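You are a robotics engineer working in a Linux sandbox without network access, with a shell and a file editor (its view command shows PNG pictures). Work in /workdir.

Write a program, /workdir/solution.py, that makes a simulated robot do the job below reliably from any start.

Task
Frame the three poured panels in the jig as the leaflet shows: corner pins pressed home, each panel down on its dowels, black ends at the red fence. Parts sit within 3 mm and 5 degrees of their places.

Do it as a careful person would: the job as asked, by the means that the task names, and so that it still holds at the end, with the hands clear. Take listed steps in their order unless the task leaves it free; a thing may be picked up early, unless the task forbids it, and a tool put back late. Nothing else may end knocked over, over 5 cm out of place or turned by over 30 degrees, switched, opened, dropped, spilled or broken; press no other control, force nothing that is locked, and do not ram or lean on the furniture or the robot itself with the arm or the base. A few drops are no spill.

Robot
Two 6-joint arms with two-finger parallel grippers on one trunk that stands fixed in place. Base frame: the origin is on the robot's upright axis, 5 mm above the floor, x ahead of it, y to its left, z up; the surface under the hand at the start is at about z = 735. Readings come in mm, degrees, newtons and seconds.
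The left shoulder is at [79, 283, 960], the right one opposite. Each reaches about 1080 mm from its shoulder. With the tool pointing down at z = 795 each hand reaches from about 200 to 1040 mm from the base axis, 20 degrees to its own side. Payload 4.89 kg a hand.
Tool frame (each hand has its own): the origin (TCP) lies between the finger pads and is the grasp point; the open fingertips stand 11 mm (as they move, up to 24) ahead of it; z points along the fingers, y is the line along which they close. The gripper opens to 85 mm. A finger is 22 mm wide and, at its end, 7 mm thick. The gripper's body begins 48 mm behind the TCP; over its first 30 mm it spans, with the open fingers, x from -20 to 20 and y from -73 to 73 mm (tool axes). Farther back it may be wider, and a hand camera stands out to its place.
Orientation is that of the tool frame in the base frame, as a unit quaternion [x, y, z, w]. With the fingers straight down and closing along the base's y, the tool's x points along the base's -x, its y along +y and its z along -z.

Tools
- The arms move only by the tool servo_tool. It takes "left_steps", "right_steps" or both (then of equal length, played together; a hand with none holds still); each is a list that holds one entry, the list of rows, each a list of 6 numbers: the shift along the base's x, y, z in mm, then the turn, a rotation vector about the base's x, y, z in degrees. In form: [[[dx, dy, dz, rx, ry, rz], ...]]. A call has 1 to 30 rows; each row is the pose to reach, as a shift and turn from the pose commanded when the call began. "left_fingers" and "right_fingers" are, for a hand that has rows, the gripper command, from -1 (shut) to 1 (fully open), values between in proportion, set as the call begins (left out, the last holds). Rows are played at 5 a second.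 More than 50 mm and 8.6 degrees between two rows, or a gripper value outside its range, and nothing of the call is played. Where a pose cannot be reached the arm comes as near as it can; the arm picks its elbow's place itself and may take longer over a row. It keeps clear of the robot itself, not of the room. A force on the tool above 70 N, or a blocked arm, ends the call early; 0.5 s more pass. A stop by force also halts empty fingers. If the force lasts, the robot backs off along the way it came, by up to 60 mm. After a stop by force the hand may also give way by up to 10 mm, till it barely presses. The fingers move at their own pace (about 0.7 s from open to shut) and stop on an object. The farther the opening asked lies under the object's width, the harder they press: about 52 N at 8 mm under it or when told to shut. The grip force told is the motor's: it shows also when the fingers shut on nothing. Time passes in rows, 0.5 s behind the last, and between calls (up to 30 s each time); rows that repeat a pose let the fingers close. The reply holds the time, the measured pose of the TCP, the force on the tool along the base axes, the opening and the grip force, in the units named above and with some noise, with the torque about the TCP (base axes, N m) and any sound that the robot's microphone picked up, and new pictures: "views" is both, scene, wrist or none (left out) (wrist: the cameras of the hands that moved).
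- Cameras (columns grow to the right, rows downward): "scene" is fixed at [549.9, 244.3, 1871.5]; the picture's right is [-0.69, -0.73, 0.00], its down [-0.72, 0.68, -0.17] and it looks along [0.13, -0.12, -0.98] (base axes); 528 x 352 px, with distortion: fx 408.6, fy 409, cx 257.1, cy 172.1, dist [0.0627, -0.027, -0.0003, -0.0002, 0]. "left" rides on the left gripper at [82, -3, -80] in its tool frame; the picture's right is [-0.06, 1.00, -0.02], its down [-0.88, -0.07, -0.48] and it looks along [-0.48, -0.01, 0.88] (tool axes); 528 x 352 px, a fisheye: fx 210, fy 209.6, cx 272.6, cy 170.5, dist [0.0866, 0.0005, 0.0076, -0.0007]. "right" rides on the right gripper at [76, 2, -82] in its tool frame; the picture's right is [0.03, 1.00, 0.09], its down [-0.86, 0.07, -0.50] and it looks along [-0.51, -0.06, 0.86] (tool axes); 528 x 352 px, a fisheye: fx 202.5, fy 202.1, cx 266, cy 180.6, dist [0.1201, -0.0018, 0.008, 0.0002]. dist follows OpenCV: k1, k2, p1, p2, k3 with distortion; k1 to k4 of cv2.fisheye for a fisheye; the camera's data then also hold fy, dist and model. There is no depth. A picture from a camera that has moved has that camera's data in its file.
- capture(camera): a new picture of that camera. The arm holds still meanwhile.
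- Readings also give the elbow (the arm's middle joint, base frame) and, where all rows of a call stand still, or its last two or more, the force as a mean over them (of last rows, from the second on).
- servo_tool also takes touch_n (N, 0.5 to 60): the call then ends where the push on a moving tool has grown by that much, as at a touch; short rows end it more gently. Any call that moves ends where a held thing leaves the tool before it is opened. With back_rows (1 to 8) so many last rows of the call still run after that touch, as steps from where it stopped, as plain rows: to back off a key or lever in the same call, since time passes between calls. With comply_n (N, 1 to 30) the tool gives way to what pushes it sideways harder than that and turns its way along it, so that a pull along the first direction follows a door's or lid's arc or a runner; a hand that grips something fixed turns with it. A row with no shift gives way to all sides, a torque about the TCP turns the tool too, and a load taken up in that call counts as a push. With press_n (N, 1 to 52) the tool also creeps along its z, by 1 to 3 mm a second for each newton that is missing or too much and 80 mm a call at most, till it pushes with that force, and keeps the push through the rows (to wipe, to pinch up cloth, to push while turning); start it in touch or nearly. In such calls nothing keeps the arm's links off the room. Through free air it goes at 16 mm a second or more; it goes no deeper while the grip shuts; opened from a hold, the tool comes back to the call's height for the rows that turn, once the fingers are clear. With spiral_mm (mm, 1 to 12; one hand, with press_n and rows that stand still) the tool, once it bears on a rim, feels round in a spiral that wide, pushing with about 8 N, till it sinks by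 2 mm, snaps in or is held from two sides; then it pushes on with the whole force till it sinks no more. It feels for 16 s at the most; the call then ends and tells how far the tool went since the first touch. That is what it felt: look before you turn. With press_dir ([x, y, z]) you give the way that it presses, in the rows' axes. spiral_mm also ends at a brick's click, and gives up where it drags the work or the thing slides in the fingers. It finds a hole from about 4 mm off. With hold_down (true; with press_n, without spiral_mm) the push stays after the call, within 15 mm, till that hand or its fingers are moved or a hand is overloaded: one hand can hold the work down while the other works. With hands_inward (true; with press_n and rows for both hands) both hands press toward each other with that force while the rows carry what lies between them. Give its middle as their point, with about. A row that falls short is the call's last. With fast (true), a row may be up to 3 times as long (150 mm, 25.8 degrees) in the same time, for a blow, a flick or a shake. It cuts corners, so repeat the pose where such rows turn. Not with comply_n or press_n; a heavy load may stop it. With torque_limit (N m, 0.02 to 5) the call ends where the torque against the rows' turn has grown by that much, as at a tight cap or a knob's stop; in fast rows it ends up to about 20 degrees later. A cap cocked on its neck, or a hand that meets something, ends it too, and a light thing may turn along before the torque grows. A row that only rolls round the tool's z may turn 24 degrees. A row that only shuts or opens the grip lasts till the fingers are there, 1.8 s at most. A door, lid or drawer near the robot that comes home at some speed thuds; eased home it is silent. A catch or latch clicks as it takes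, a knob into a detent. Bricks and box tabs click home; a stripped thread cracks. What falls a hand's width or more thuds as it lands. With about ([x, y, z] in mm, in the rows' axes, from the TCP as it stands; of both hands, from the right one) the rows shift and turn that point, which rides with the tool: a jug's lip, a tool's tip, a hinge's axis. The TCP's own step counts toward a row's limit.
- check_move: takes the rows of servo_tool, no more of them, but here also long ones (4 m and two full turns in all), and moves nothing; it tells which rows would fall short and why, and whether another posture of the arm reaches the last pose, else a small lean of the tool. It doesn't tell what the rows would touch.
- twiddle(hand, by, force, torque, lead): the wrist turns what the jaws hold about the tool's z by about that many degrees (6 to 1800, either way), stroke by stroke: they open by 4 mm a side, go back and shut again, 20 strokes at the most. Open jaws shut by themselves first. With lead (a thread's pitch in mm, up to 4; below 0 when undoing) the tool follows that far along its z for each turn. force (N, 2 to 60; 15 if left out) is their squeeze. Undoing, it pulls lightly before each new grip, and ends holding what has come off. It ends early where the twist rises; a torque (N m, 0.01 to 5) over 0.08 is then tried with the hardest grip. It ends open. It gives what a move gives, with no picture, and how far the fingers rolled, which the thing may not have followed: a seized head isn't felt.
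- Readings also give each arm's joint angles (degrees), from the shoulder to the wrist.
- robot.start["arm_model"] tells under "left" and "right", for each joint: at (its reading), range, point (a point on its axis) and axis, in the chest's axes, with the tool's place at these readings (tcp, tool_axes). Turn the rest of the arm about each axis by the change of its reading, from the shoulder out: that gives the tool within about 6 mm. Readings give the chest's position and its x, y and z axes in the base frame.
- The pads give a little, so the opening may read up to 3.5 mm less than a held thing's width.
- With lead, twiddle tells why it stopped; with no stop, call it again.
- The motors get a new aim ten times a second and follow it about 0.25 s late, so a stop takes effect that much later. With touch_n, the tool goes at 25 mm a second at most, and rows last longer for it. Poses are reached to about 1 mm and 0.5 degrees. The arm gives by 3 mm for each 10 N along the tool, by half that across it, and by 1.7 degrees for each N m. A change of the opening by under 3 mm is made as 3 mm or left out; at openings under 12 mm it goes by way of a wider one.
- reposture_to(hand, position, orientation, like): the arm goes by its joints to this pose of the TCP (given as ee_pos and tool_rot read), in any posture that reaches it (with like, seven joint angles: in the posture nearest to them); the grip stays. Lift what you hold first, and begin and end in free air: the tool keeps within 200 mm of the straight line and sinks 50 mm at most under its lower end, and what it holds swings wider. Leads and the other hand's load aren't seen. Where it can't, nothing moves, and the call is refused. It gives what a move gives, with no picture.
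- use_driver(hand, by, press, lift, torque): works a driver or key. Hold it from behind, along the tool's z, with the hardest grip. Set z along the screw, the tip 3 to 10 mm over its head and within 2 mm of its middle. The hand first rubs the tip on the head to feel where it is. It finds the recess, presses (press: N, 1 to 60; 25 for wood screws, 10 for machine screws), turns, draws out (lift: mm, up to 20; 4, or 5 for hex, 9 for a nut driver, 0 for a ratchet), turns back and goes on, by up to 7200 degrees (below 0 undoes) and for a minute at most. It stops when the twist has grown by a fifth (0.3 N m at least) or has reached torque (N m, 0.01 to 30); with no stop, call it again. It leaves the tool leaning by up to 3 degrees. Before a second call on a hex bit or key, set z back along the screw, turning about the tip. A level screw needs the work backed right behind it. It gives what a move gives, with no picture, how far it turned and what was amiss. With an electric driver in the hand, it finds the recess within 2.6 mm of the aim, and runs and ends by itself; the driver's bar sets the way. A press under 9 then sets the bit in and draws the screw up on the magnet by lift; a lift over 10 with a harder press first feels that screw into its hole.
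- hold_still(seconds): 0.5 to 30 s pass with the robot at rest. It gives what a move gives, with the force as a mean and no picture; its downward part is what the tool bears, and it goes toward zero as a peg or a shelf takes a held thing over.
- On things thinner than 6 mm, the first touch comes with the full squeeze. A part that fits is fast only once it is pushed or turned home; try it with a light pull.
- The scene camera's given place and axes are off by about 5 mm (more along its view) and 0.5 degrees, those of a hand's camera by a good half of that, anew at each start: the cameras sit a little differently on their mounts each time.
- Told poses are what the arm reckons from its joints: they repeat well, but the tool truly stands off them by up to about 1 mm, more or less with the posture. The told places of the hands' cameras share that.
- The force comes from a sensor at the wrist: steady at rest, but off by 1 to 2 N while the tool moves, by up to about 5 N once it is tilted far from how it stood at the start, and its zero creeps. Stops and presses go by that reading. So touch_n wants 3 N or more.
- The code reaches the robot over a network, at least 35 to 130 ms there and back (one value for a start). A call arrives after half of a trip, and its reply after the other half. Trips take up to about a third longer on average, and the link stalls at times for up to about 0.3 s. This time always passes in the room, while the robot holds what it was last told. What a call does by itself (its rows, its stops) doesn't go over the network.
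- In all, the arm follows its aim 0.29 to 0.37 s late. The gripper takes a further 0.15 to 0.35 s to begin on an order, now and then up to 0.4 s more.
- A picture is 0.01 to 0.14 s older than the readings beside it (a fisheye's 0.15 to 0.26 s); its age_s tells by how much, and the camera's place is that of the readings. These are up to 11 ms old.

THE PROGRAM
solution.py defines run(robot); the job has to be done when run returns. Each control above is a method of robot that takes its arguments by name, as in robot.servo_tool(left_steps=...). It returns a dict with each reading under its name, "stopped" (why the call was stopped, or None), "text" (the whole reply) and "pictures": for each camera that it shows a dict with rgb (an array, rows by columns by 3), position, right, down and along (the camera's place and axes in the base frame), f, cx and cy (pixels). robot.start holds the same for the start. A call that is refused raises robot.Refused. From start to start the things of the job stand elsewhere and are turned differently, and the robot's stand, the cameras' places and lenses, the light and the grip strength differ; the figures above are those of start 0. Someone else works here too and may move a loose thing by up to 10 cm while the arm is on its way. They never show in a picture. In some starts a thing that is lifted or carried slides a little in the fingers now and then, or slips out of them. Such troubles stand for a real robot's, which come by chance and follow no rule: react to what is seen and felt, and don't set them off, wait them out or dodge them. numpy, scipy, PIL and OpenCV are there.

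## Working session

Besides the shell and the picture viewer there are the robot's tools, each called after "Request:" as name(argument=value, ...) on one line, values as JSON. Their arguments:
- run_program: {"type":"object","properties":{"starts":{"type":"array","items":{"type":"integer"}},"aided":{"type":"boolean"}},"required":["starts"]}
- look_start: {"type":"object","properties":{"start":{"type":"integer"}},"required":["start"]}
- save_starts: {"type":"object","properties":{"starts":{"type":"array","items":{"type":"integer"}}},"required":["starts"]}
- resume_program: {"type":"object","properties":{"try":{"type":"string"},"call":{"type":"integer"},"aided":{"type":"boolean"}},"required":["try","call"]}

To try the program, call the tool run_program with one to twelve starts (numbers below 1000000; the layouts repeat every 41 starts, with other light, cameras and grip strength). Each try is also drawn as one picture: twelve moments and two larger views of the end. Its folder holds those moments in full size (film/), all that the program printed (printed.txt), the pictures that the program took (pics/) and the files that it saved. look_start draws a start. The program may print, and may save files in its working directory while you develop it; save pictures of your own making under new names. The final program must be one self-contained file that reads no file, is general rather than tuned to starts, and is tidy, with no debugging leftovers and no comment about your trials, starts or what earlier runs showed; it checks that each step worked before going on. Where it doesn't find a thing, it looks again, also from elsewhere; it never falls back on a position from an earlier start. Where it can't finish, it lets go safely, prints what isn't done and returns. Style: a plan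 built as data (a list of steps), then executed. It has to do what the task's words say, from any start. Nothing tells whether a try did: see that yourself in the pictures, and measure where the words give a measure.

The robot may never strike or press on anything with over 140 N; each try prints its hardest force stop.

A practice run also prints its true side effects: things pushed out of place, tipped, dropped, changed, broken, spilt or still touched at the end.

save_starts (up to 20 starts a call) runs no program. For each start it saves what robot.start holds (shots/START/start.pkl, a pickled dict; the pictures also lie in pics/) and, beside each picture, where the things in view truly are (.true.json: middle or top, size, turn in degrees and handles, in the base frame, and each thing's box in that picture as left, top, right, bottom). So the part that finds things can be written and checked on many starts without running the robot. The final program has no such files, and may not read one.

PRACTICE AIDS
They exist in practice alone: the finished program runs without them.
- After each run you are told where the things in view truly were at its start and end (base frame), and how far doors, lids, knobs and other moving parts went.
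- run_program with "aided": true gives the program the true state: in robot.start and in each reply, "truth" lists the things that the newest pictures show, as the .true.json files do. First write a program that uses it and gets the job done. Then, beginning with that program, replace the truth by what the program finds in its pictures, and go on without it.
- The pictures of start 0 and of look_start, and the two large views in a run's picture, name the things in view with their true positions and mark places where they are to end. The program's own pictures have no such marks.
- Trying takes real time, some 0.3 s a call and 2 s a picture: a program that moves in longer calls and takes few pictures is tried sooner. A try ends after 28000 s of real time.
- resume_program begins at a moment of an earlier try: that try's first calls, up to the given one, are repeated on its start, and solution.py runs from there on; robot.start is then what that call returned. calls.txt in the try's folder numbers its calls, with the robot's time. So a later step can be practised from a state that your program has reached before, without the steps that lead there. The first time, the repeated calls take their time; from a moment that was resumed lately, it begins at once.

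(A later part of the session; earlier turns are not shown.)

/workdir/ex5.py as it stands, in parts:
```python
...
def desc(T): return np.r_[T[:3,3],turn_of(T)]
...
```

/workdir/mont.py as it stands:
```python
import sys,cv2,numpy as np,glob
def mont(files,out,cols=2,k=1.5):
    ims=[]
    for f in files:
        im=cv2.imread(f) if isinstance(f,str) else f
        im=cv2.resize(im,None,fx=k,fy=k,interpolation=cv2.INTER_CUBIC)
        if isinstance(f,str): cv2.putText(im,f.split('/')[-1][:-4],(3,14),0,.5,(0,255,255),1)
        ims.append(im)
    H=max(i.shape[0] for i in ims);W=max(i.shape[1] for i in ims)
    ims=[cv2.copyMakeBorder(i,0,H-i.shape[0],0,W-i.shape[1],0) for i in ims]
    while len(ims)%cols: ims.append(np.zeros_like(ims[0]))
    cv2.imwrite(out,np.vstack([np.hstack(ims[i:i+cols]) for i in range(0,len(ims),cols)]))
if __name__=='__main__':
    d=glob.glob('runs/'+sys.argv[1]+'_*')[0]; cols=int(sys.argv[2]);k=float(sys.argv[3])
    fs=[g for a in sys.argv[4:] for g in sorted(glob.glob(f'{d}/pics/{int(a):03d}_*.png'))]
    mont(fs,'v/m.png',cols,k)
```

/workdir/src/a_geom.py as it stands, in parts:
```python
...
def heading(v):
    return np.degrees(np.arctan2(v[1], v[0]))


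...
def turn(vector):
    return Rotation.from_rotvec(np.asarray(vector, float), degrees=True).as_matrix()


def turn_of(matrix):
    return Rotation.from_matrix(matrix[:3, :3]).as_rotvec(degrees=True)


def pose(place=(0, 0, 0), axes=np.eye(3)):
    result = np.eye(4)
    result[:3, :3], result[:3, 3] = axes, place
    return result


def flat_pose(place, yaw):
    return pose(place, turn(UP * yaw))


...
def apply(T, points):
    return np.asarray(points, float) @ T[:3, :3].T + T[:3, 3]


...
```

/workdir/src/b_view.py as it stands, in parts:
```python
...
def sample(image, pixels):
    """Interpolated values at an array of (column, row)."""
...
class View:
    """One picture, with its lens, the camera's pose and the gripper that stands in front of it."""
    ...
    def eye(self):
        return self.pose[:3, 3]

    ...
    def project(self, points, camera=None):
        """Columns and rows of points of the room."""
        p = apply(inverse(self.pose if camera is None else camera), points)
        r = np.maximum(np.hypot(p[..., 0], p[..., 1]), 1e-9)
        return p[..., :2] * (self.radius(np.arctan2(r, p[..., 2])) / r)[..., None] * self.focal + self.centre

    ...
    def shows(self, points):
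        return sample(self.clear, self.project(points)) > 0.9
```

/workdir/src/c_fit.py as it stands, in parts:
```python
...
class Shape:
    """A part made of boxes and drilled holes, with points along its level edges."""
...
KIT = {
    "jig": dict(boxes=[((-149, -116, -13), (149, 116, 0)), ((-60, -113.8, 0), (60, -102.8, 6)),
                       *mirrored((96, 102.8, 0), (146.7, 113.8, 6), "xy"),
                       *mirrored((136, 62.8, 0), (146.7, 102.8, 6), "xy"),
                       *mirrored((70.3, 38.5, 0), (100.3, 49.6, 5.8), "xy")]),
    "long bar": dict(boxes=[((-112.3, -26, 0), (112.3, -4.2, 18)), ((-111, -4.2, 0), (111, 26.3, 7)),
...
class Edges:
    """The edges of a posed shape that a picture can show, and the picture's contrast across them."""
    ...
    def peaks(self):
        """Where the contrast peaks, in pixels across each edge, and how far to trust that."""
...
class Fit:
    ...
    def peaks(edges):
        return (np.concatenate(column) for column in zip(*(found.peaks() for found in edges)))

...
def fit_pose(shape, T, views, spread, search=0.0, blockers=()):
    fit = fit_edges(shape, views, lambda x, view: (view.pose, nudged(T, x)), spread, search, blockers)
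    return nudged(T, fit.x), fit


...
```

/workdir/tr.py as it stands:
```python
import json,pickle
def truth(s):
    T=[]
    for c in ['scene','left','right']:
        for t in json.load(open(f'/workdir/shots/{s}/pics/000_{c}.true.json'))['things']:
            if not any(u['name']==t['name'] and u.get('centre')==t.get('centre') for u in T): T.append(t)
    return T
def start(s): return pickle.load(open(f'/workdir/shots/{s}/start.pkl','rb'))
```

Request:
resume_program(try="007_start0", call=130, aided=true)

```text
start 0: the program ran to its end; ended at 335 s after 67 calls; force stops 0; side effects: none; picture: runs/009_start0/film.png
truly, at the start (base frame, mm): framing jig middle [729.0, 86.0, 744.0], turned -118.0 degrees; long frame bar middle [951.0, 317.0, 750.0], turned 136.0 degrees; short frame bar middle [1000.0, 442.0, 750.0], turned -35.0 degrees; long frame bar middle [896.0, 268.0, 750.0], turned 138.0 degrees; short frame bar middle [993.0, 371.0, 750.0], turned 135.0 degrees; teal poured panel middle [494.0, -275.0, 749.0], turned -124.0 degrees; pink poured panel middle [549.0, -221.0, 749.0], turned -129.0 degrees; purple poured panel middle [624.0, -151.0, 749.0], turned -113.0 degrees; corner pin middle [537.0, -92.0, 747.0], turned -107.0 degrees; corner pin middle [478.0, 9.0, 741.0], turned 95.0 degrees; corner pin middle [431.0, -200.0, 747.0], turned 32.0 degrees; corner pin middle [362.0, -130.0, 741.0], turned -78.0 degrees; panel board middle [542.0, -201.0, 747.0], turned -124.0 degrees; frame bar board middle [962.0, 338.0, 738.0], turned -129.0 degrees; yellow towel middle [765.0, -400.0, 759.0], its own corners [[713.0, -309.0, 757.0], [697.0, -426.0, 736.0], [852.0, -449.0, 736.0], [759.0, -310.0, 736.0]], 19%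 lying open
truly, at the end (base frame, mm): framing jig middle [733.0, 88.0, 744.0], turned -117.0 degrees; long frame bar middle [667.0, 121.0, 755.0], turned -117.0 degrees; short frame bar middle [788.0, 195.0, 755.0], turned -27.0 degrees; long frame bar middle [798.0, 54.0, 755.0], turned 63.0 degrees; short frame bar middle [678.0, -19.0, 755.0], turned 153.0 degrees; teal poured panel middle [494.0, -275.0, 749.0], turned -124.0 degrees; pink poured panel middle [549.0, -221.0, 749.0], turned -129.0 degrees; purple poured panel middle [702.0, 27.0, 762.0], turned -117.0 degrees; corner pin middle [535.0, -92.0, 747.0], turned 163.0 degrees; corner pin middle [710.0, 235.0, 760.0], turned 117.0 degrees; corner pin middle [432.0, -201.0, 747.0], turned -57.0 degrees; corner pin middle [362.0, -130.0, 741.0], turned -78.0 degrees; panel board middle [542.0, -201.0, 747.0], turned -124.0 degrees; framing leaflet middle [979.0, -147.0, 868.0], turned -127.0 degrees; frame bar board middle [962.0, 338.0, 738.0], turned -129.0 degrees; yellow towel middle [765.0, -400.0, 759.0], its own corners [[713.0, -309.0, 757.0], [697.0, -426.0, 736.0], [852.0, -449.0, 736.0], [759.0, -310.0, 736.0]], 19% lying open
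] Fit(x=array([ 0.36,  1.13,  0.65, -0.36,  0.  , -0.01]), support=np.float64(0.8428235910757231), count=180)
go err [ 0.2  0.2 -0.4] [0.09 0.46 0.09] -> [ 625.  -149.9  767.5] F [0.2, 0.2, 0.5] w 67.9  295.3 
rel [0 0 0] {'left_fingers': -1.0} -> [ 625.1 -149.9  767.6] F [-0.2, 0.1, 1.0] w 48.4  297.6 
rel [ 0  0 60] {} -> [ 625.2 -149.9  827.8] F [0.0, 0.5, -1.2] w 48.4  298.9 
go err [-0.4 -0.5 -0.6] [-0.16 -0.56  0.08] -> [699.8  28.7 793.7] F [-0.2, 0.0, -0.3] w 48.4  302.3 
HAND Fit(x=array([ 0.36,  0.75, -0.19, -0.1 , -0.  ,  0.07]), support=np.float64(0.6026600441565768), count=51)
go err [0.4 0.1 0. ] [-0.12 -0.49 -0.12] -> [700.   28.8 790.4] F [-0.1, 0.4, -0.2] w 48.4  303.5 
go err [-0.4 -0.4  3. ] [-0.07 -0.27 -0.12] -> [699.2  28.3 780.4] F [0.4, -0.4, 1.1] w 48.4 stopped in row 13 (left hand): touch' 306.9 
SEAT [ 0.   -0.49  0.03  0.06 -0.27 -0.12]
rel [0 0 0] {'press_n': 10, 'spiral_mm': 3} -> [701.9  28.4 779.6] F [-4.0, 4.6, 8.8] w 48.4  324.2 {'the left tool went since the first touch': [2.7, 0.3, -0.1]}
SEAT [ 2.56  0.9  -0.77  0.17 -0.72  0.47]
clock: 324.2
left_ee_pos: [701.9, 28.4, 779.6]
left_tool_rot: [0.23, 0.973, 0.0, 0.003]
left_force: [-4.0, 4.6, 8.8]
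left_mean force: [-0.68, 0.16, 7.32]
left_wrist_torque: [-0.23, -0.01, -0.03]
left_grip_width: 48.4
left_grip_force: 51.0
left_joint angles: [21.1, 48.1, 0.0, 76.6, 125.0, 90.0, -5.5]
left_elbow: [352.0, 299.1, 1244.0]
right_ee_pos: [289.5, -659.9, 1100.0]
right_tool_rot: [0.5, 0.866, 0.002, 0.0]
right_force: [0.4, 0.0, -0.1]
right_mean force: [0.44, 0.05, -0.26]
right_wrist_torque: [0.01, 0.06, 0.0]
right_grip_width: 85.0
right_grip_force: 0.0
right_joint angles: [-70.1, -26.2, 0.0, 116.1, 89.8, 89.9, -10.0]
right_elbow: [3.0, -241.1, 1341.1]
left joints allow a turn about the tool's z of: [170.0, -180.0]
the left tool went since the first touch: [2.7, 0.3, -0.1]
chest position: [-0.3, 0.0, 960.0]
chest axes: [[1.0, 0.0, 0.0003], [0.0, 1.0, -0.0001], [-0.0003, 0.0001, 1.0]]
rel [0 0 0] {'press_n': 20} -> [702.   27.9 779.9] F [-5.3, 1.5, 19.4] w 48.4  326.6 
SEAT [ 2.83  0.48 -0.47  0.15 -0.61  0.13]
rel [0 0 0] {'press_n': 30} -> [702.3  27.4 779.1] F [-8.8, 4.5, 28.3] w 48.4  329.1 
SEAT [ 3.26  0.21 -1.27  0.23 -0.47  0.11]
rel [ 0  0 12] {} -> [702.   27.4 779. ] F [-1.0, 0.2, 4.4] w 48.4  330.7 
rel [0 0 0] {'left_fingers': 0.3647058823529412} -> [702.2  27.4 779. ] F [0.0, -0.1, 0.3] w 58.5  332.5 
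rel [ 0  0 50] {} -> [701.8  27.8 827.6] F [0.0, 0.6, -0.4] w 58.5  334.3
```

```bash
cd /workdir && head -62 runs/009_start0/printed.txt | cut -c1-220; ls runs/009_start0/pics/*.png | tr '\n' ' '
```

```text
rel [  0   0 -20] {'touch_n': 5} -> [674.7 -15.9 791. ] F [-0.1, 0.0, 0.9] w 0.0 stopped in row 8 (left hand): touch' 214.5 
rel [0 0 0] {'press_n': 40} -> [675.6 -16.3 790.2] F [-8.2, 7.0, 40.0] w 0.0  216.9 
rel [ 0  0 30] {} -> [674.7 -15.8 800.6] F [-0.2, -0.1, -0.2] w 0.0  218.3 
   [ 730.08   88.8   746.15    0.     -0.   -117.29] 0.8
   [  0.24  73.56   0.63   0.14   0.   179.99] 0.69
   [ -0.35 -74.32  -0.45  -0.     0.04   0.01] 0.97
   [120.01  -0.3    3.66   0.86   0.86 -91.01] 0.92
   [-119.99    0.19    1.36    0.06    0.06  -89.87] 0.81
PIN [478.87   2.8  741.32  -0.06   0.06  96.14] Fit(x=array([ 1.05, -0.32,  1.14,  0.02, -0.  ,  0.08]), support=np.float64(0.7142857142857143), count=56)
go err [-0.2 -0.7  1.6] [-0.17  0.08  0.35] -> [478.7   2.1 758.2] F [0.3, 0.1, 1.1] w 30.0 stopped in row 8 (left hand): touch' 227.3 
rel [0.  0.  1.5] {} -> [478.9   2.  759. ] F [0.0, 0.0, 0.4] w 30.0  228.3 
rel [0 0 0] {'left_fingers': -1.0} -> [478.9   2.  759. ] F [0.1, -0.1, 0.6] w 12.5  229.9 
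rel [ 0  0 70] {} -> [478.7   2.1 829.5] F [0.0, 0.1, -0.6] w 12.5  231.3 
go err [0.  0.3 3. ] [-0.2  -0.12  0.06] -> [730.1  89.1 770.8] F [-0.2, 0.1, 1.1] w 12.5 stopped in row 6 (left hand): touch' 236.3 
rel [0 0 0] {'left_fingers': -0.43529411764705883} -> [730.1  89.1 770.8] F [0.1, 0.1, 0.5] w 23.8  237.7 
rel [ 0  0 25] {} -> [729.9  89.3 795.5] F [0.1, 0.4, -0.7] w 23.8  238.9 
PIN [729.22  90.66 752.45   0.    -0.    62.66] Fit(x=array([ 1.25,  1.61, -0.06, -0.  ,  0.  , -0.  ]), support=np.float64(0.7857142857142857), count=56)
go err [ 0.  -0.2  2.8] [ 0.21 -0.05  0.23] -> [721.4  75.3 768.5] F [0.2, 0.8, 0.4] w 23.8 stopped in row 12 (left hand): touch' 245.9 
touch [-0.07 -0.02 -1.14  0.05 -0.2   0.23]
rel [0.  0.  0.8] {} -> [721.3  75.1 769.5] F [0.3, 0.5, -1.0] w 23.8  246.8 
rel [0 0 0] {'left_fingers': -1.0} -> [721.2  75.1 769.7] F [0.0, 0.5, -0.4] w 12.5  248.2 
rel [ 0  0 40] {} -> [721.6  74.9 808.8] F [0.4, 0.5, -1.3] w 12.5  250.0 
HAND Fit(x=array([-0.14, -0.22, -0.62, -0.03, -0.  , -0.1 ]), support=np.float64(0.8181818181818182), count=33)
go err [0.4 0.4 0.1] [-0.06 -0.03  0.19] -> [702.2 252.2 805.2] F [0.1, -0.6, 0.6] w 12.5  255.8 
HAND Fit(x=array([-1.2 , -0.24, -0.92, -0.  , -0.  , -0.35]), support=np.float64(0.9001315552544189), count=31)
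go err [0.5 0.5 5.8] [-0.06 -0.03  0.19] -> [702.3 252.3 798.9] F [0.1, -0.1, 1.3] w 12.5 stopped in row 11 (left hand): touch' 258.8 
depth [ 2.16 -0.66  0.28 -0.19  0.06 -0.01]
rel [0 0 0] {'press_n': 10, 'press_dir': [0, 0, -1], 'spiral_mm': 3} -> [699.9 253.1 787.7] F [1.0, -0.3, 1.9] w 12.5 stopped in row 3 (left hand): it sank and bears again, or is held from two sides; the commanded pose i
depth [13.08  1.57  1.5  -0.    1.01  0.43]
rel [0 0 0] {'left_fingers': -0.43529411764705883} -> [699.9 253.1 787.7] F [0.6, -0.3, 0.3] w 24.2  266.1 
rel [ 0  0 40] {} -> [700.  252.9 827.4] F [0.0, -0.3, -0.5] w 24.2  267.6 
rel [  0   0 -30] {'touch_n': 4} -> [706.8 235.5 799.2] F [0.3, 0.1, 1.7] w 0.0 stopped in row 13 (left hand): touch' 275.3 
head top 11.223650647295358
rel [0 0 0] {'press_n': 15} -> [707.2 235.2 794.7] F [-3.5, 0.8, 15.8] w 0.0  277.9 {'heard': 'snap'}
head top 6.723650647295358
rel [0 0 0] {'press_n': 30} -> [707.7 235.1 794.5] F [-7.4, 1.8, 30.6] w 0.0  280.3 
head top 6.523650647295312
rel [0 0 0] {'press_n': 52} -> [708.3 235.  794.4] F [-10.0, 0.6, 51.2] w 0.0  282.8 
head top 6.42365064729529
rel [ 0  0 60] {} -> [707.1 235.4 830.2] F [-0.3, 0.2, -0.1] w 0.0  284.2 
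   [ 730.91   88.99  746.56    0.     -0.   -117.35] 0.84
   [  -0.17   73.85   -0.43   -0.41   -0.   -179.97] 0.76
   [  0.23 -74.25  -0.67  -0.     0.03  -0.12] 0.96
   [119.7   -0.76   0.86   0.27   0.27 -89.91] 0.8
   [-118.56    0.7     3.52    0.04    0.04  -89.85] 0.8
PANEL [ 624.78 -150.1   740.64    0.     -0.01  -22.35] Fit(x=array([ 0.36,  1.13,  0.65, -0.36,  0.  , -0.01]), support=np.float64(0.8428235910757231), count=180)
go err [ 0.2  0.2 -0.4] [0.09 0.46 0.09] -> [ 625.  -149.9  767.5] F [0.2, 0.2, 0.5] w 67.9  295.3 
rel [0 0 0] {'left_fingers': -1.0} -> [ 625.1 -149.9  767.6] F [-0.2, 0.1, 1.0] w 48.4  297.6 
rel [ 0  0 60] {} -> [ 625.2 -149.9  827.8] F [0.0, 0.5, -1.2] w 48.4  298.9 
go err [-0.4 -0.5 -0.6] [-0.16 -0.56  0.08] -> [699.8  28.7 793.7] F [-0.2, 0.0, -0.3] w 48.4  302.3 
HAND Fit(x=array([ 0.36,  0.75, -0.19, -0.1 , -0.  ,  0.07]), support=np.float64(0.6026600441565768), count=51)
go err [0.4 0.1 0. ] [-0.12 -0.49 -0.12] -> [700.   28.8 790.4] F [-0.1, 0.4, -0.2] w 48.4  303.5 
go err [-0.4 -0.4  3. ] [-0.07 -0.27 -0.12] -> [699.2  28.3 780.4] F [0.4, -0.4, 1.1] w 48.4 stopped in row 13 (left hand): touch' 306.9 
SEAT [ 0.   -0.49  0.03  0.06 -0.27 -0.12]
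rel [0 0 0] {'press_n': 10, 'spiral_mm': 3} -> [701.9  28.4 779.6] F [-4.0, 4.6, 8.8] w 48.4  324.2 {'the left tool went since the first touch': [2.7, 0.3, -0.1]}
SEAT [ 2.56  0.9  -0.77  0.17 -0.72  0.47]
clock: 324.2
left_ee_pos: [701.9, 28.4, 779.6]
left_tool_rot: [0.23, 0.973, 0.0, 0.003]
left_force: [-4.0, 4.6, 8.8]
left_mean force: [-0.68, 0.16, 7.32]
left_wrist_torque: [-0.23, -0.01, -0.03]
runs/009_start0/pics/160_left.png runs/009_start0/pics/166_left.png runs/009_start0/pics/169_left.png runs/009_start0/pics/182_left.png runs/009_start0/pics/189_left.png runs/009_start0/pics/192_left.png runs/009_start0/pics/194_left.png runs/009_start0/pics/197_left.png runs/009_start0/pics/199_left.png runs/009_start0/pics/202_left.png runs/009_start0/pics/211_left.png runs/009_start0/pics/213_left.png runs/009_start0/pics/215_left.png runs/009_start0/pics/217_left.png runs/009_start0/pics/224_left.png runs/009_start0/pics/234_left.png 
```

```bash
cd /workdir && python3 - <<'E'
from mont import *
fs=[cv2.imread(f'runs/009_start0/pics/{n}_left.png')[90:290,170:370] for n in (189,192,194,197,199,202,211,234)]
mont(fs,'v/m.png',4,1.8)
E
```

```text
(no output)
```

View /workdir/v/m.png

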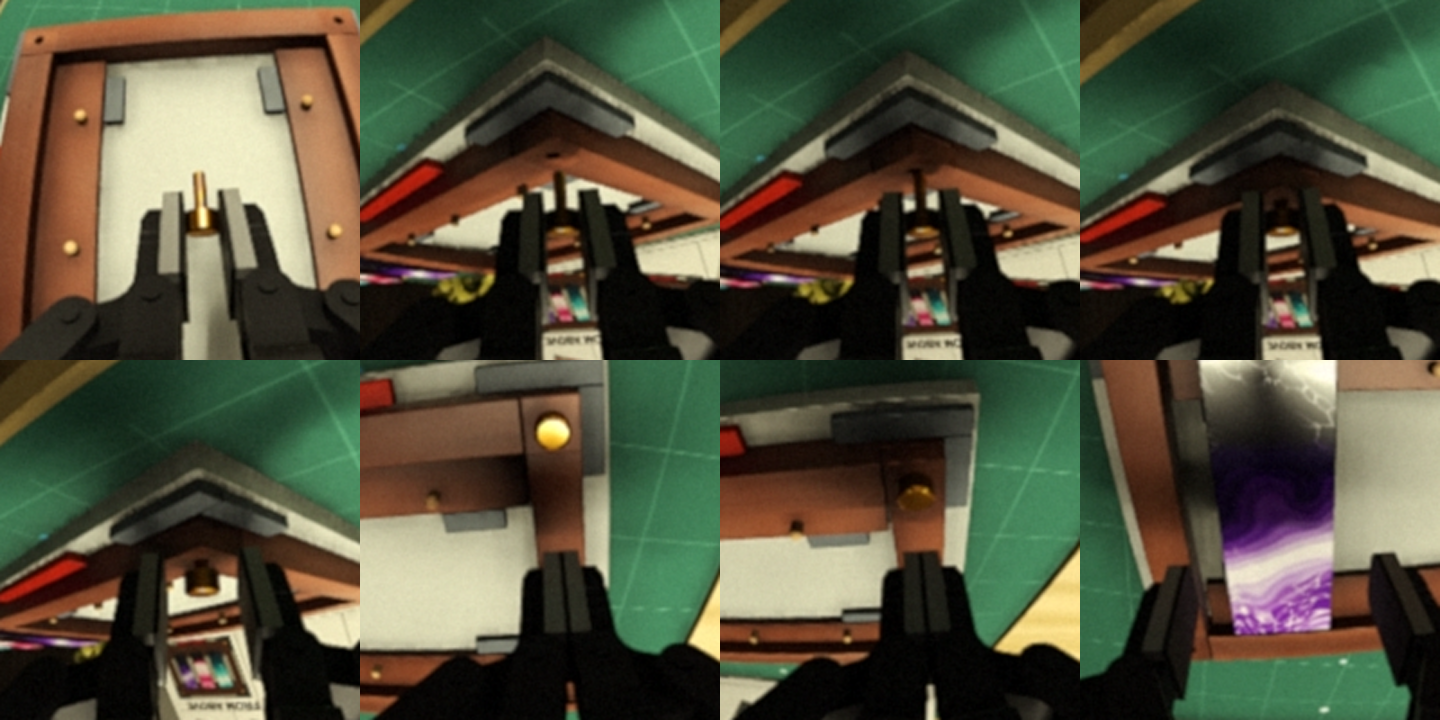

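```bash
cd /workdir && cat > t7.py <<'E'
exec(open('src/a_geom.py').read()+open('src/b_view.py').read()+open('src/c_fit.py').read()+open('lib1.py').read())
from mont import mont
log=pickle.load(open('runs/009_start0/left.pkl','rb'))
ME=pose([2.2,-.14,1.8],turn([-.31,-.24,-.28]));s=.9645
S={k:Shape(**v,scale=s) for k,v in KIT.items()}
def joined(items):
    boxes=[apply(flat_pose(p,y),b) for k,p,y in items for b in KIT[k]['boxes']]
    holes=[apply(flat_pose(p,y),h) for k,p,y in items for h in KIT[k].get('holes',[])]
    return Shape(boxes,holes,s)
F=joined([('jig',(0,0,0),0),('long bar',(0,76,0),180),('long bar',(0,-76,0),0),('short bar',(124,0,0),-90),('short bar',(-124,0,0),-90)])
J=flat_pose([730.1,88.8,746],-117.3)
ims=[]
for i,e in enumerate(log[:11]):
    v=View(e['pic'],e['tool'],e['w'],ME)
    T,f=fit_pose(F,J,[v],[3,3,1,.01,.01,.01],3)
    tr=[t for t in e['truth'] if 'jig' in t['name']]
    print(i,desc(T)[[0,1,2,5]],round(f.support,2),f.count,'eye',v.eye.round(0),tr and (tr[0].get('centre'),tr[0].get('turn')))
    if i in(0,4,8,2):
        im=cv2.resize(e['pic']['rgb'][...,::-1].copy(),None,fx=3,fy=3,interpolation=cv2.INTER_CUBIC)
        E=Edges(v,v.pose,F,T,2,[]);o,t=E.peaks()
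        for p,oo,tt in zip(E.at,o,t): cv2.circle(im,tuple(((p+.5)*3-.5).round().astype(int).tolist()),1,(0,255,0) if tt>.5 and abs(oo)<.8 else (255,0,255),-1)
        ims.append(im[0:750,380:1250])
print(tr)
mont(ims,'v/m.png',2,.9)
E
python3 t7.py
```

```text
Traceback (most recent call last):
  File "/workdir/t7.py", line 17, in <module>
    print(i,desc(T)[[0,1,2,5]],round(f.support,2),f.count,'eye',v.eye.round(0),tr and (tr[0].get('centre'),tr[0].get('turn')))
            ^^^^
NameError: name 'desc' is not defined
```

View /workdir/v/m.png

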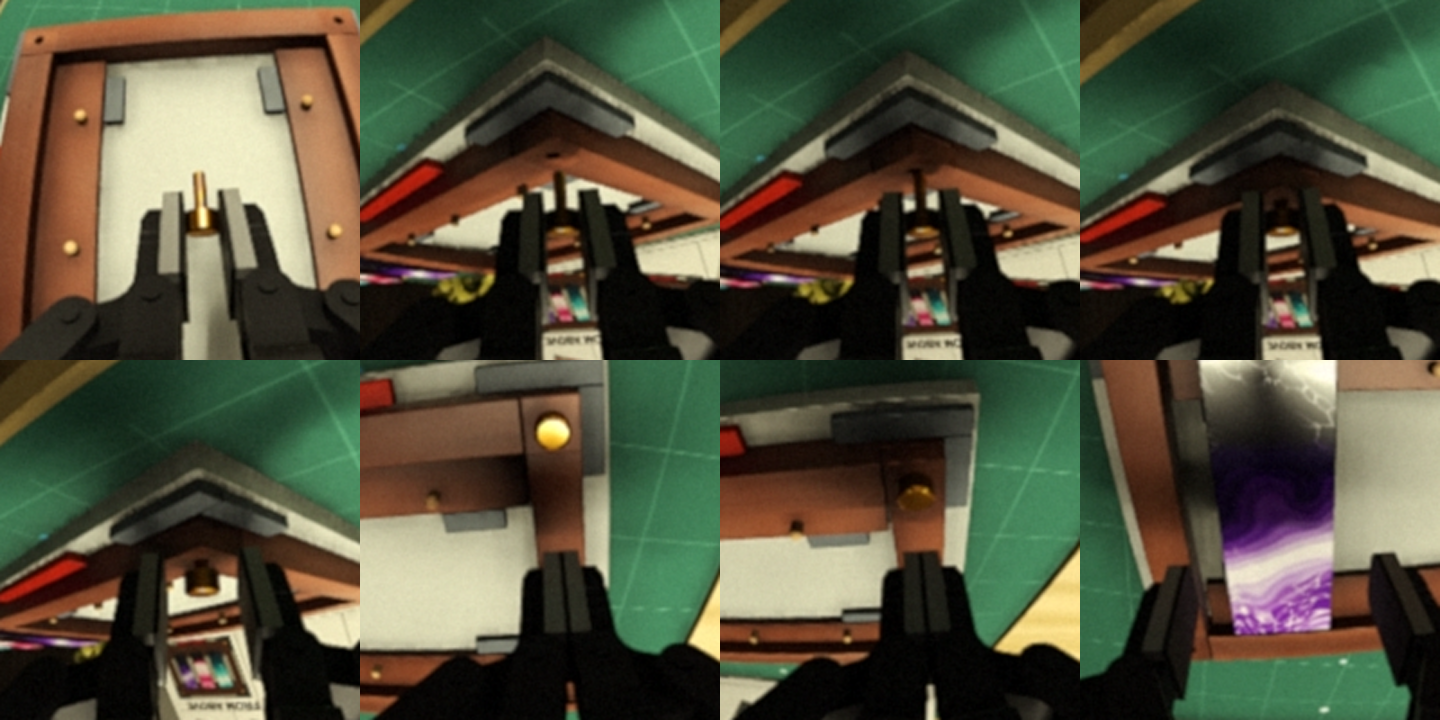

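```bash
cd /workdir && sed -i '2a np.set_printoptions(precision=2,suppress=True,linewidth=200)\ndef desc(T): return np.r_[T[:3,3],turn_of(T)]' t7.py && python3 t7.py
```

```text
0 [ 730.22   89.48  746.   -117.28] 0.62 935 eye [711.  93. 959.] ([729.0, 88.0, 744.0], None)
1 [ 729.03   89.51  746.   -117.07] 0.49 416 eye [472.  55. 882.] ([729.0, 88.0, 744.0], None)
2 [ 730.33   89.75  746.   -117.12] 0.73 525 eye [703.  40. 894.] ([729.0, 88.0, 744.0], None)
3 [ 730.39   89.96  746.   -117.12] 0.74 475 eye [713.  61. 919.] ([729.0, 88.0, 744.0], None)
4 [ 729.03   89.2   746.   -117.38] 0.66 820 eye [666. 357. 822.] ([729.0, 88.0, 744.0], None)
5 [ 729.26   89.38  746.   -117.35] 0.65 775 eye [666. 357. 816.] ([729.0, 88.0, 744.0], None)
6 [ 728.95   89.57  746.   -117.28] 0.69 675 eye [663. 358. 802.] ([729.0, 88.0, 744.0], None)
7 [ 729.08   89.51  746.   -117.24] 0.7 645 eye [663. 358. 802.] ([729.0, 88.0, 744.0], None)
8 [ 729.02   89.67  746.   -117.41] 0.66 681 eye [670. 253. 896.] ([729.0, 88.0, 744.0], None)
9 [ 729.9    88.98  746.   -117.48] 0.69 776 eye [623. 279. 856.] ([730.0, 88.0, 744.0], None)
10 [ 730.49   88.89  746.   -117.37] 0.67 934 eye [711.  94. 958.] ([730.0, 88.0, 744.0], None)
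[{'name': 'framing jig', 'centre': [730.0, 88.0, 744.0], 'size': [289.0, 225.0, 17.0], 'yaw': -117.0, 'tilt': 0, 'foot_top_z': [735.0, 752.0]}]
```

View /workdir/v/m.png

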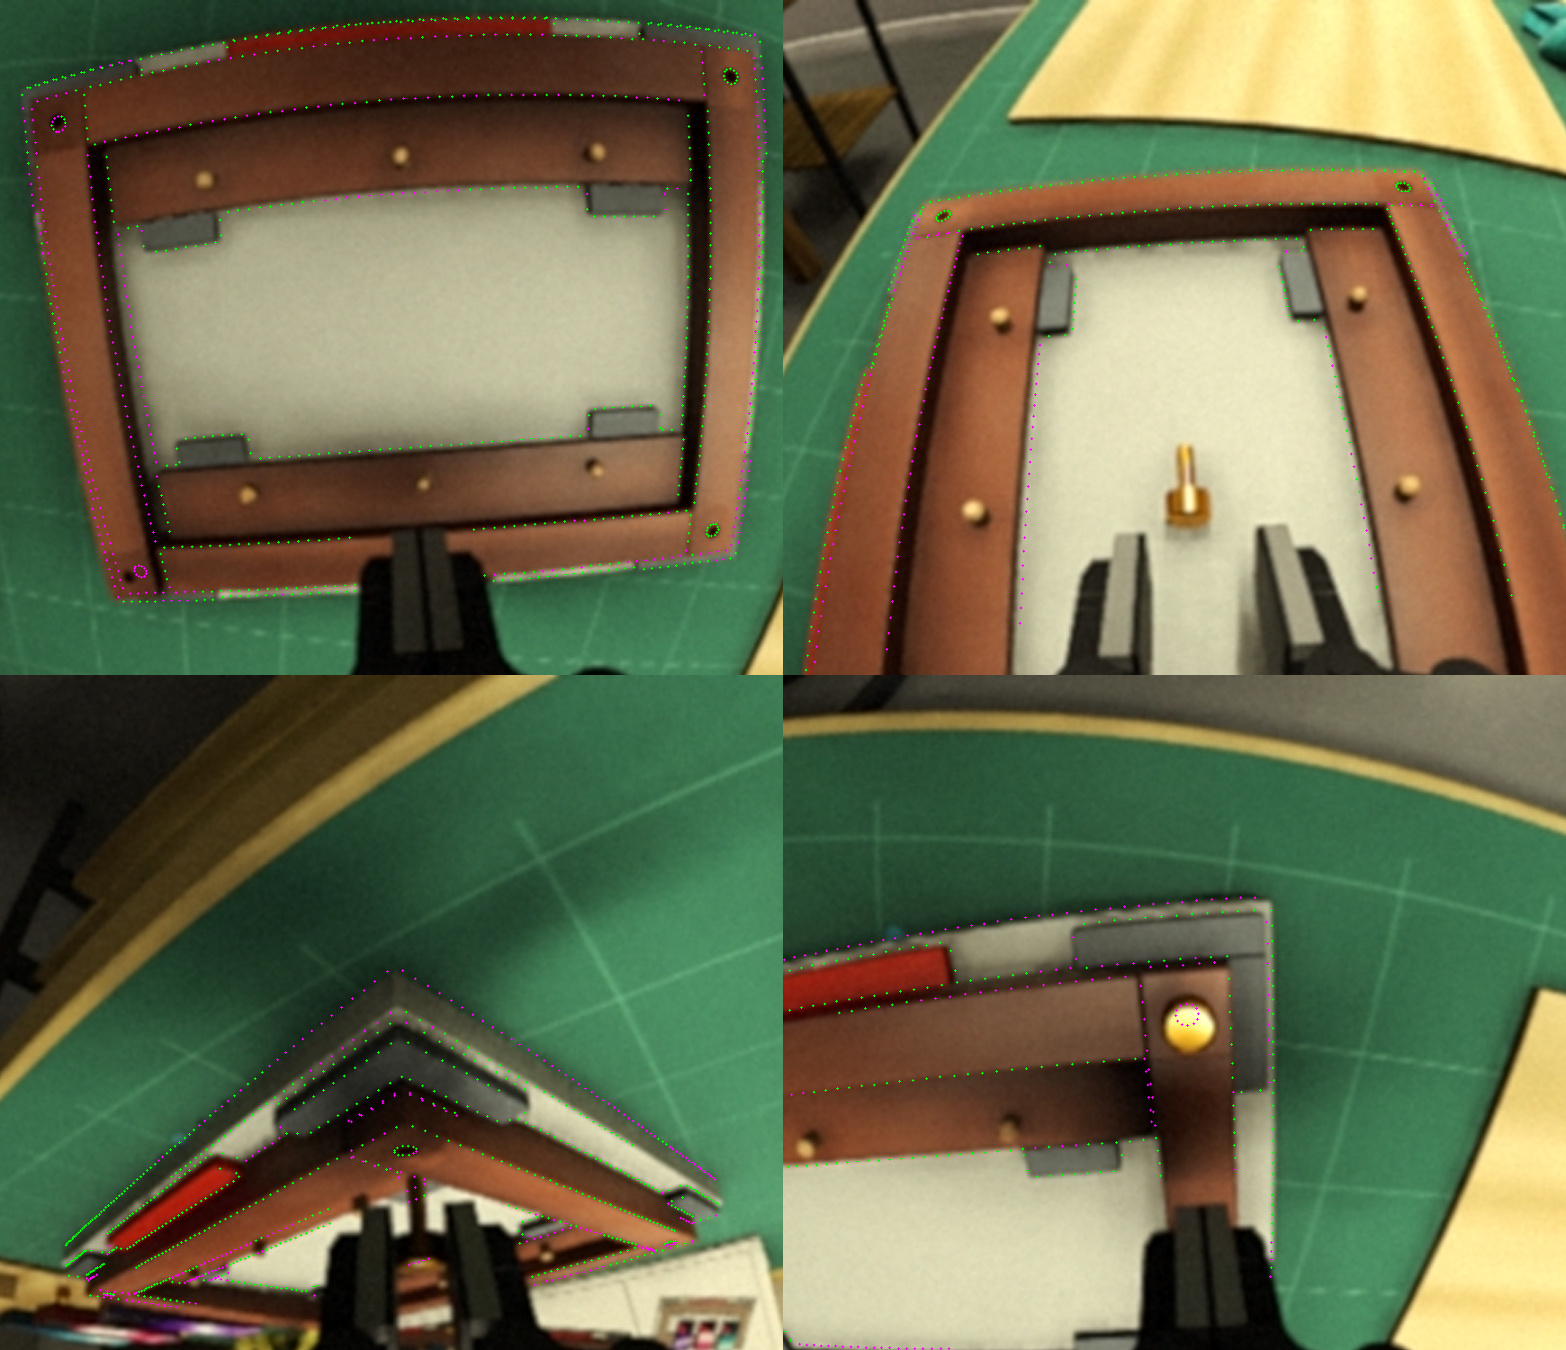

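```bash
cd /workdir && python3 - <<'E'
import pickle
log=pickle.load(open('runs/009_start0/left.pkl','rb'))
for i,e in enumerate(log[:11]):
    print(i,e['tool'][:3,3],[(t['name'][:5],t['centre'],t['yaw'],t['tilt']) for t in e['truth'] if ('pin' in t['name'] and t['centre'][0]>600) or 'short' in t['name']])
E
```

```text
0 [770.1  63.2 868.9] [('short', [785.0, 195.0, 755.0], -27.0, 0), ('short', [673.0, -19.0, 759.0], 152.0, 4)]
1 [480.8 -26.1 805.7] [('short', [673.0, -19.0, 759.0], 152.0, 4)]
2 [712.9  53.8 783.6] [('short', [785.0, 195.0, 755.0], -27.0, 0), ('short', [673.0, -19.0, 759.0], 152.0, 4), ('corne', [732.0, 96.0, 753.0], 153.0, 90)]
3 [721.6  74.9 808.8] [('short', [785.0, 195.0, 755.0], -27.0, 0), ('short', [673.0, -19.0, 759.0], 152.0, 4), ('corne', [733.0, 96.0, 792.0], 152.0, 90)]
4 [702.2 252.2 805.2] [('short', [785.0, 195.0, 755.0], -27.0, 0), ('short', [673.0, -19.0, 759.0], 152.0, 4), ('corne', [708.0, 235.0, 782.0], 117.0, 1)]
5 [702.3 252.3 798.9] [('short', [785.0, 195.0, 755.0], -27.0, 0), ('short', [673.0, -19.0, 759.0], 152.0, 4), ('corne', [708.0, 235.0, 775.0], 117.0, 1)]
6 [699.9 253.1 787.7] [('short', [784.0, 195.0, 755.0], -27.0, 0), ('short', [674.0, -18.0, 755.0], 153.0, 0), ('corne', [706.0, 236.0, 764.0], 117.0, 1)]
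7 [699.9 253.1 787.7] [('short', [784.0, 195.0, 755.0], -27.0, 0), ('short', [674.0, -18.0, 755.0], 153.0, 0), ('corne', [706.0, 236.0, 764.0], 117.0, 1)]
8 [742.2 216.3 819.9] [('short', [784.0, 195.0, 755.0], -27.0, 0), ('short', [674.0, -18.0, 755.0], 153.0, 0), ('corne', [706.0, 236.0, 764.0], 117.0, 1)]
9 [714.5 232.3 811.2] [('short', [785.0, 195.0, 755.0], -27.0, 0), ('short', [674.0, -18.0, 755.0], 153.0, 0), ('corne', [707.0, 235.0, 760.0], 117.0, 0)]
10 [770.5  64.  867.9] [('short', [785.0, 195.0, 755.0], -27.0, 0), ('short', [674.0, -18.0, 755.0], 153.0, 0), ('corne', [707.0, 235.0, 760.0], 117.0, 0)]
```

```bash
cd /workdir && cat > dev.py <<'E'
import glob,pickle,sys,time
for _f in sorted(glob.glob('/workdir/src/[a-z]_*.py')): exec(compile(open(_f).read(),_f,'exec'))
from mont import mont
import tr
np.set_printoptions(precision=2,suppress=True,linewidth=200)
def desc(T): return np.r_[T[:3,3],turn_of(T)]
def start_views(s):
    st=tr.start(s);V={}
    for c in('scene','left','right'):
        tool=None if c=='scene' else pose(st[c+'_ee_pos'],Rotation.from_quat(st[c+'_tool_rot']).as_matrix())
        V[c]=View(st['pictures'][c],tool)
    return V
E
cat > t8.py <<'E'
from dev import *
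for t in tr.truth(2): print(t)
print(tr.start(2).keys())
ims=[]
for s in (1,2,5,9,29,33):
    st=tr.start(s)
    ims+=[st['pictures'][c]['rgb'][...,::-1].copy() for c in('scene','left')]
mont(ims,'v/m.png',4,.85)
E
python3 t8.py
```

```text
{'name': 'framing jig', 'centre': [491.0, 464.0, 756.0], 'size': [292.0, 227.0, 18.0], 'yaw': -95.0, 'tilt': 0, 'foot_top_z': [747.0, 764.0], 'box': [177, 139, 308, 239]}
{'name': 'long frame bar', 'centre': [503.0, 739.0, 761.0], 'size': [264.0, 51.0, 18.0], 'yaw': 177.0, 'tilt': 0, 'foot_top_z': [753.0, 770.0], 'box': [109, 121, 153, 223]}
{'name': 'short frame bar', 'centre': [585.0, 893.0, 756.0], 'size': [200.0, 22.0, 18.0], 'yaw': 173.0, 'tilt': 0, 'foot_top_z': [747.0, 764.0], 'box': [58, 100, 95, 173]}
{'name': 'long frame bar', 'centre': [491.0, 659.0, 761.0], 'size': [264.0, 51.0, 18.0], 'yaw': 178.0, 'tilt': 0, 'foot_top_z': [753.0, 770.0], 'box': [143, 127, 178, 230]}
{'name': 'short frame bar', 'centre': [529.0, 814.0, 761.0], 'size': [200.0, 22.0, 18.0], 'yaw': 170.0, 'tilt': 0, 'foot_top_z': [753.0, 770.0], 'box': [84, 121, 122, 197]}
{'name': 'teal poured panel', 'centre': [443.0, 90.0, 761.0], 'size': [49.0, 137.0, 18.0], 'yaw': -89.0, 'tilt': 0, 'foot_top_z': [753.0, 770.0], 'box': [384, 184, 409, 243]}
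{'name': 'pink poured panel', 'centre': [476.0, 169.0, 761.0], 'size': [49.0, 137.0, 18.0], 'yaw': -111.0, 'tilt': 0, 'foot_top_z': [753.0, 770.0], 'box': [343, 169, 384, 227]}
{'name': 'purple poured panel', 'centre': [484.0, 236.0, 761.0], 'size': [49.0, 137.0, 18.0], 'yaw': -108.0, 'tilt': 0, 'foot_top_z': [753.0, 770.0], 'box': [317, 164, 355, 222]}
{'name': 'corner pin', 'centre': [300.0, 230.0, 754.0], 'size': [13.0, 13.0, 24.0], 'yaw': 177.0, 'tilt': 96, 'foot_top_z': [747.0, 762.0], 'box': [333, 264, 339, 275]}
{'name': 'corner pin', 'centre': [334.0, 216.0, 767.0], 'size': [13.0, 13.0, 24.0], 'yaw': 95.0, 'tilt': 0, 'foot_top_z': [756.0, 779.0], 'box': [341, 250, 346, 257]}
{'name': 'corner pin', 'centre': [290.0, 127.0, 759.0], 'size': [13.0, 13.0, 24.0], 'yaw': 113.0, 'tilt': 90, 'foot_top_z': [751.0, 766.0], 'box': [377, 271, 383, 281]}
{'name': 'corner pin', 'centre': [323.0, 22.0, 753.0], 'size': [13.0, 13.0, 24.0], 'yaw': -49.0, 'tilt': 90, 'foot_top_z': [745.0, 760.0], 'box': [421, 262, 431, 271]}
{'name': 'yellow towel', 'centre': [765.0, 74.0, 771.0], 'corners': [[670.0, 120.0, 768.0], [706.0, -9.0, 770.0], [885.0, 43.0, 753.0], [803.0, 172.0, 748.0]], 'top_z': 825.0, 'own_corners': [[670.0, 120.0, 768.0], [724.0, 13.0, 748.0], [865.0, 82.0, 748.0], [710.0, 144.0, 748.0]], 'lies_open': 0.19, 'box': [363, 55, 437, 128]}
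{'name': 'panel board', 'centre': [447.0, 173.0, 759.0], 'size': [255.0, 294.0, 24.0], 'yaw': -97.0, 'tilt': 0, 'foot_top_z': [747.0, 771.0], 'box': [299, 146, 419, 281]}
{'name': 'frame bar board', 'centre': [503.0, 752.0, 750.0], 'size': [242.0, 288.0, 6.0], 'yaw': -93.0, 'tilt': 0, 'foot_top_z': [747.0, 753.0], 'box': [64, 114, 179, 231]}
dict_keys(['stopped', 'text', 'clock', 'left_ee_pos', 'left_tool_rot', 'left_force', 'left_wrist_torque', 'left_grip_width', 'left_grip_force', 'left_joint angles', 'left_elbow', 'right_ee_pos', 'right_tool_rot', 'right_force', 'right_wrist_torque', 'right_grip_width', 'right_grip_force', 'right_joint angles', 'right_elbow', 'chest position', 'chest axes', 'pictures', 'arm_model'])
```

View /workdir/v/m.png

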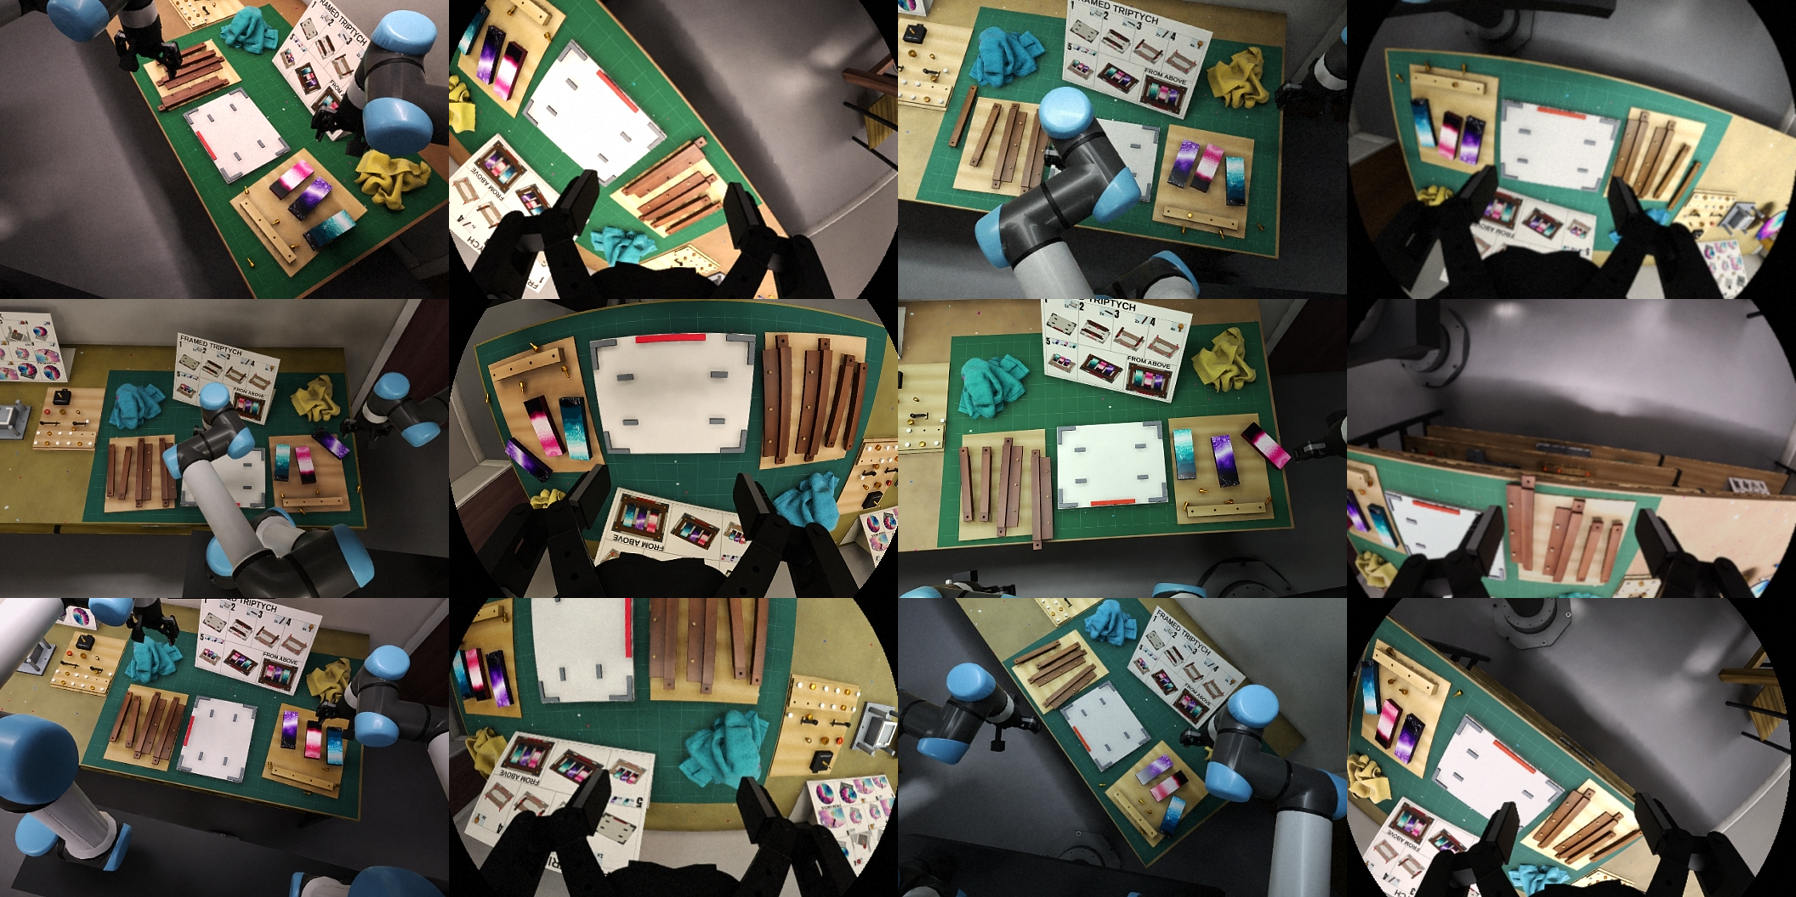

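```bash
cd /workdir && cat > t9.py <<'E'
from dev import *
from collections import defaultdict
D=defaultdict(list);Q=[]
def feat(c):
    c=np.log(np.asarray(c)+6);return np.array([c[0]-c[1],c[2]-c[1],c.mean()])
for s in range(41):
    T=tr.truth(s);V=start_views(s);st=tr.start(s)
    Q.append(np.r_[st['left_ee_pos'],st['right_ee_pos'],heading(V['left'].tool[:3,0]),heading(V['right'].tool[:3,0])])
    j=[t for t in T if 'jig' in t['name']][0];sc=j['size'][0]/298;z=j['foot_top_z'][0]
    J=flat_pose([*j['centre'][:2],z+12*sc],j['yaw'])
    P=[('plate',apply(J,[(0,0,0),(30,20,0),(-30,-20,0)])),('fence',apply(J,np.array([(x,-108,6) for x in(-30,0,30)])*sc)),('mat',apply(J,np.array([(x,y,-12) for x,y in[(0,-135),(0,135),(165,0),(-165,0),(80,135),(-80,135),(-80,-135),(80,-135)]])*sc))]
    for t in T:
        X=flat_pose([*t['centre'][:2],t.get('foot_top_z',[0,0])[1]],t.get('yaw',0))
        if 'short' in t['name']: P.append(('bar',apply(X,[(x,0,0) for x in(-50,0,50)])))
        if t['name']=='panel board': P.append(('board',apply(X,[(x,y,-18) for x in(-100,-50,0,50,100) for y in(-70,130)])))
        if 'poured' in t['name']: P.append((t['name'][:4],apply(X,[(0,y,0) for y in range(-60,61,5)])))
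    for c,v in V.items():
        for n,p in P:
            if v.shows(p).all() and np.linalg.norm((v.eye-p[0])[:2])<(900 if c=='scene' else 350):
                px=sample(v.rgb,v.project(p))
                if n in('teal','pink','purp'): px=px[np.argsort(-np.ptp(px,axis=1))[:8]]
                D[n,c=='scene'].append(feat(np.median(px,0)))
for k in sorted(D):
    a=np.array(D[k]);print(k,len(a),*[np.percentile(a[:,i],[2,15,50,85,98]) for i in range(3)])
Q=np.array(Q);print(Q.min(0),Q.max(0));print(Q[:12])
E
python3 t9.py
```

```text
('bar', False) 19 [0.13 0.27 0.33 0.41 0.55] [-0.48 -0.45 -0.29 -0.2  -0.12] [4.26 4.53 4.7  4.98 5.1 ]
('bar', True) 71 [-0.48  0.14  0.29  0.49  0.71] [-0.75 -0.42 -0.26 -0.13  0.1 ] [3.12 4.01 4.61 4.97 5.17]
('board', False) 29 [0.04 0.1  0.18 0.24 0.32] [-0.68 -0.43 -0.37 -0.2  -0.1 ] [4.59 4.88 5.1  5.23 5.43]
('board', True) 41 [-0.02  0.13  0.22  0.34  0.44] [-0.72 -0.6  -0.49 -0.32 -0.2 ] [4.17 4.41 4.58 4.84 4.98]
('fence', False) 39 [0.42 0.64 0.98 1.35 1.68] [-0.63 -0.18 -0.07  0.17  0.32] [4.01 4.45 4.75 4.95 5.17]
('fence', True) 41 [-0.4   0.02  0.63  1.06  1.43] [-0.4  -0.17  0.02  0.17  0.24] [3.92 4.38 4.63 5.06 5.21]
('mat', False) 16 [-0.89 -0.85 -0.67 -0.52 -0.43] [-0.63 -0.35 -0.19 -0.07 -0.  ] [3.91 3.98 4.54 4.74 4.81]
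('mat', True) 41 [-1.11 -0.85 -0.69 -0.51 -0.09] [-0.59 -0.48 -0.25 -0.07  0.02] [3.76 3.87 4.09 4.37 4.64]
('pink', False) 33 [0.25 0.31 0.66 0.97 1.47] [0.06 0.14 0.32 0.6  0.98] [4.71 4.89 5.15 5.36 5.41]
('pink', True) 41 [0.4  0.87 1.02 1.21 1.47] [0.16 0.37 0.56 0.75 0.89] [4.32 4.47 4.73 4.85 5.1 ]
('plate', False) 33 [-0.04 -0.01  0.    0.04  0.08] [-0.11 -0.05 -0.02  0.01  0.03] [5.21 5.36 5.49 5.56 5.56]
('plate', True) 40 [-0.11 -0.05  0.01  0.08  0.14] [-0.08 -0.06 -0.01  0.03  0.05] [4.95 5.15 5.3  5.46 5.52]
('purp', False) 39 [0.09 0.2  0.51 0.86 1.04] [0.13 0.31 0.73 1.17 1.35] [4.44 4.64 5.05 5.29 5.48]
('purp', True) 41 [0.35 0.44 0.58 0.76 0.84] [0.62 0.82 1.03 1.19 1.42] [4.12 4.21 4.54 4.81 4.93]
('teal', False) 35 [-2.15 -1.41 -0.99 -0.25 -0.01] [-0.12 -0.01  0.1   0.17  0.28] [4.44 4.64 4.89 5.16 5.48]
('teal', True) 41 [-1.91 -1.43 -1.17 -0.82 -0.48] [-0.07  0.01  0.13  0.24  0.33] [4.06 4.33 4.51 4.83 4.97]
[ 207.1   130.3   974.6   380.   -485.3   975.1  -179.89 -179.89] [ 697.4  920.5 1134.4  710.1   94.  1091.   180.   180. ]
[[ 666.4   369.8  1037.9   528.   -186.6  1063.8  -179.89  180.  ]
 [ 639.6   194.   1052.1   575.   -258.9  1034.4   180.    180.  ]
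 [ 365.2   476.9  1052.1   560.2     2.4  1016.2   180.    180.  ]
 [ 573.    270.1  1060.5   552.   -309.1  1036.9   179.89  180.  ]
 [ 648.4   339.7  1078.9   709.5  -268.8   979.3   179.89  180.  ]
 [ 387.6   485.2  1015.    473.     35.3   999.1   179.89  180.  ]
 [ 316.3   788.5  1084.5   559.5    32.7  1018.2   179.89  179.89]
 [ 567.1   440.7   998.6   550.   -108.4  1040.4   179.89  180.  ]
 [ 393.6   560.8   988.1   465.6    93.3  1061.8   180.    180.  ]
 [ 308.1   780.8   978.8   472.1    36.3  1086.3  -179.89  180.  ]
 [ 419.    492.3  1046.9   467.2    79.4  1031.6   180.   -179.89]
 [ 551.    284.8  1040.6   652.8  -271.3  1044.8  -179.89  180.  ]]
```

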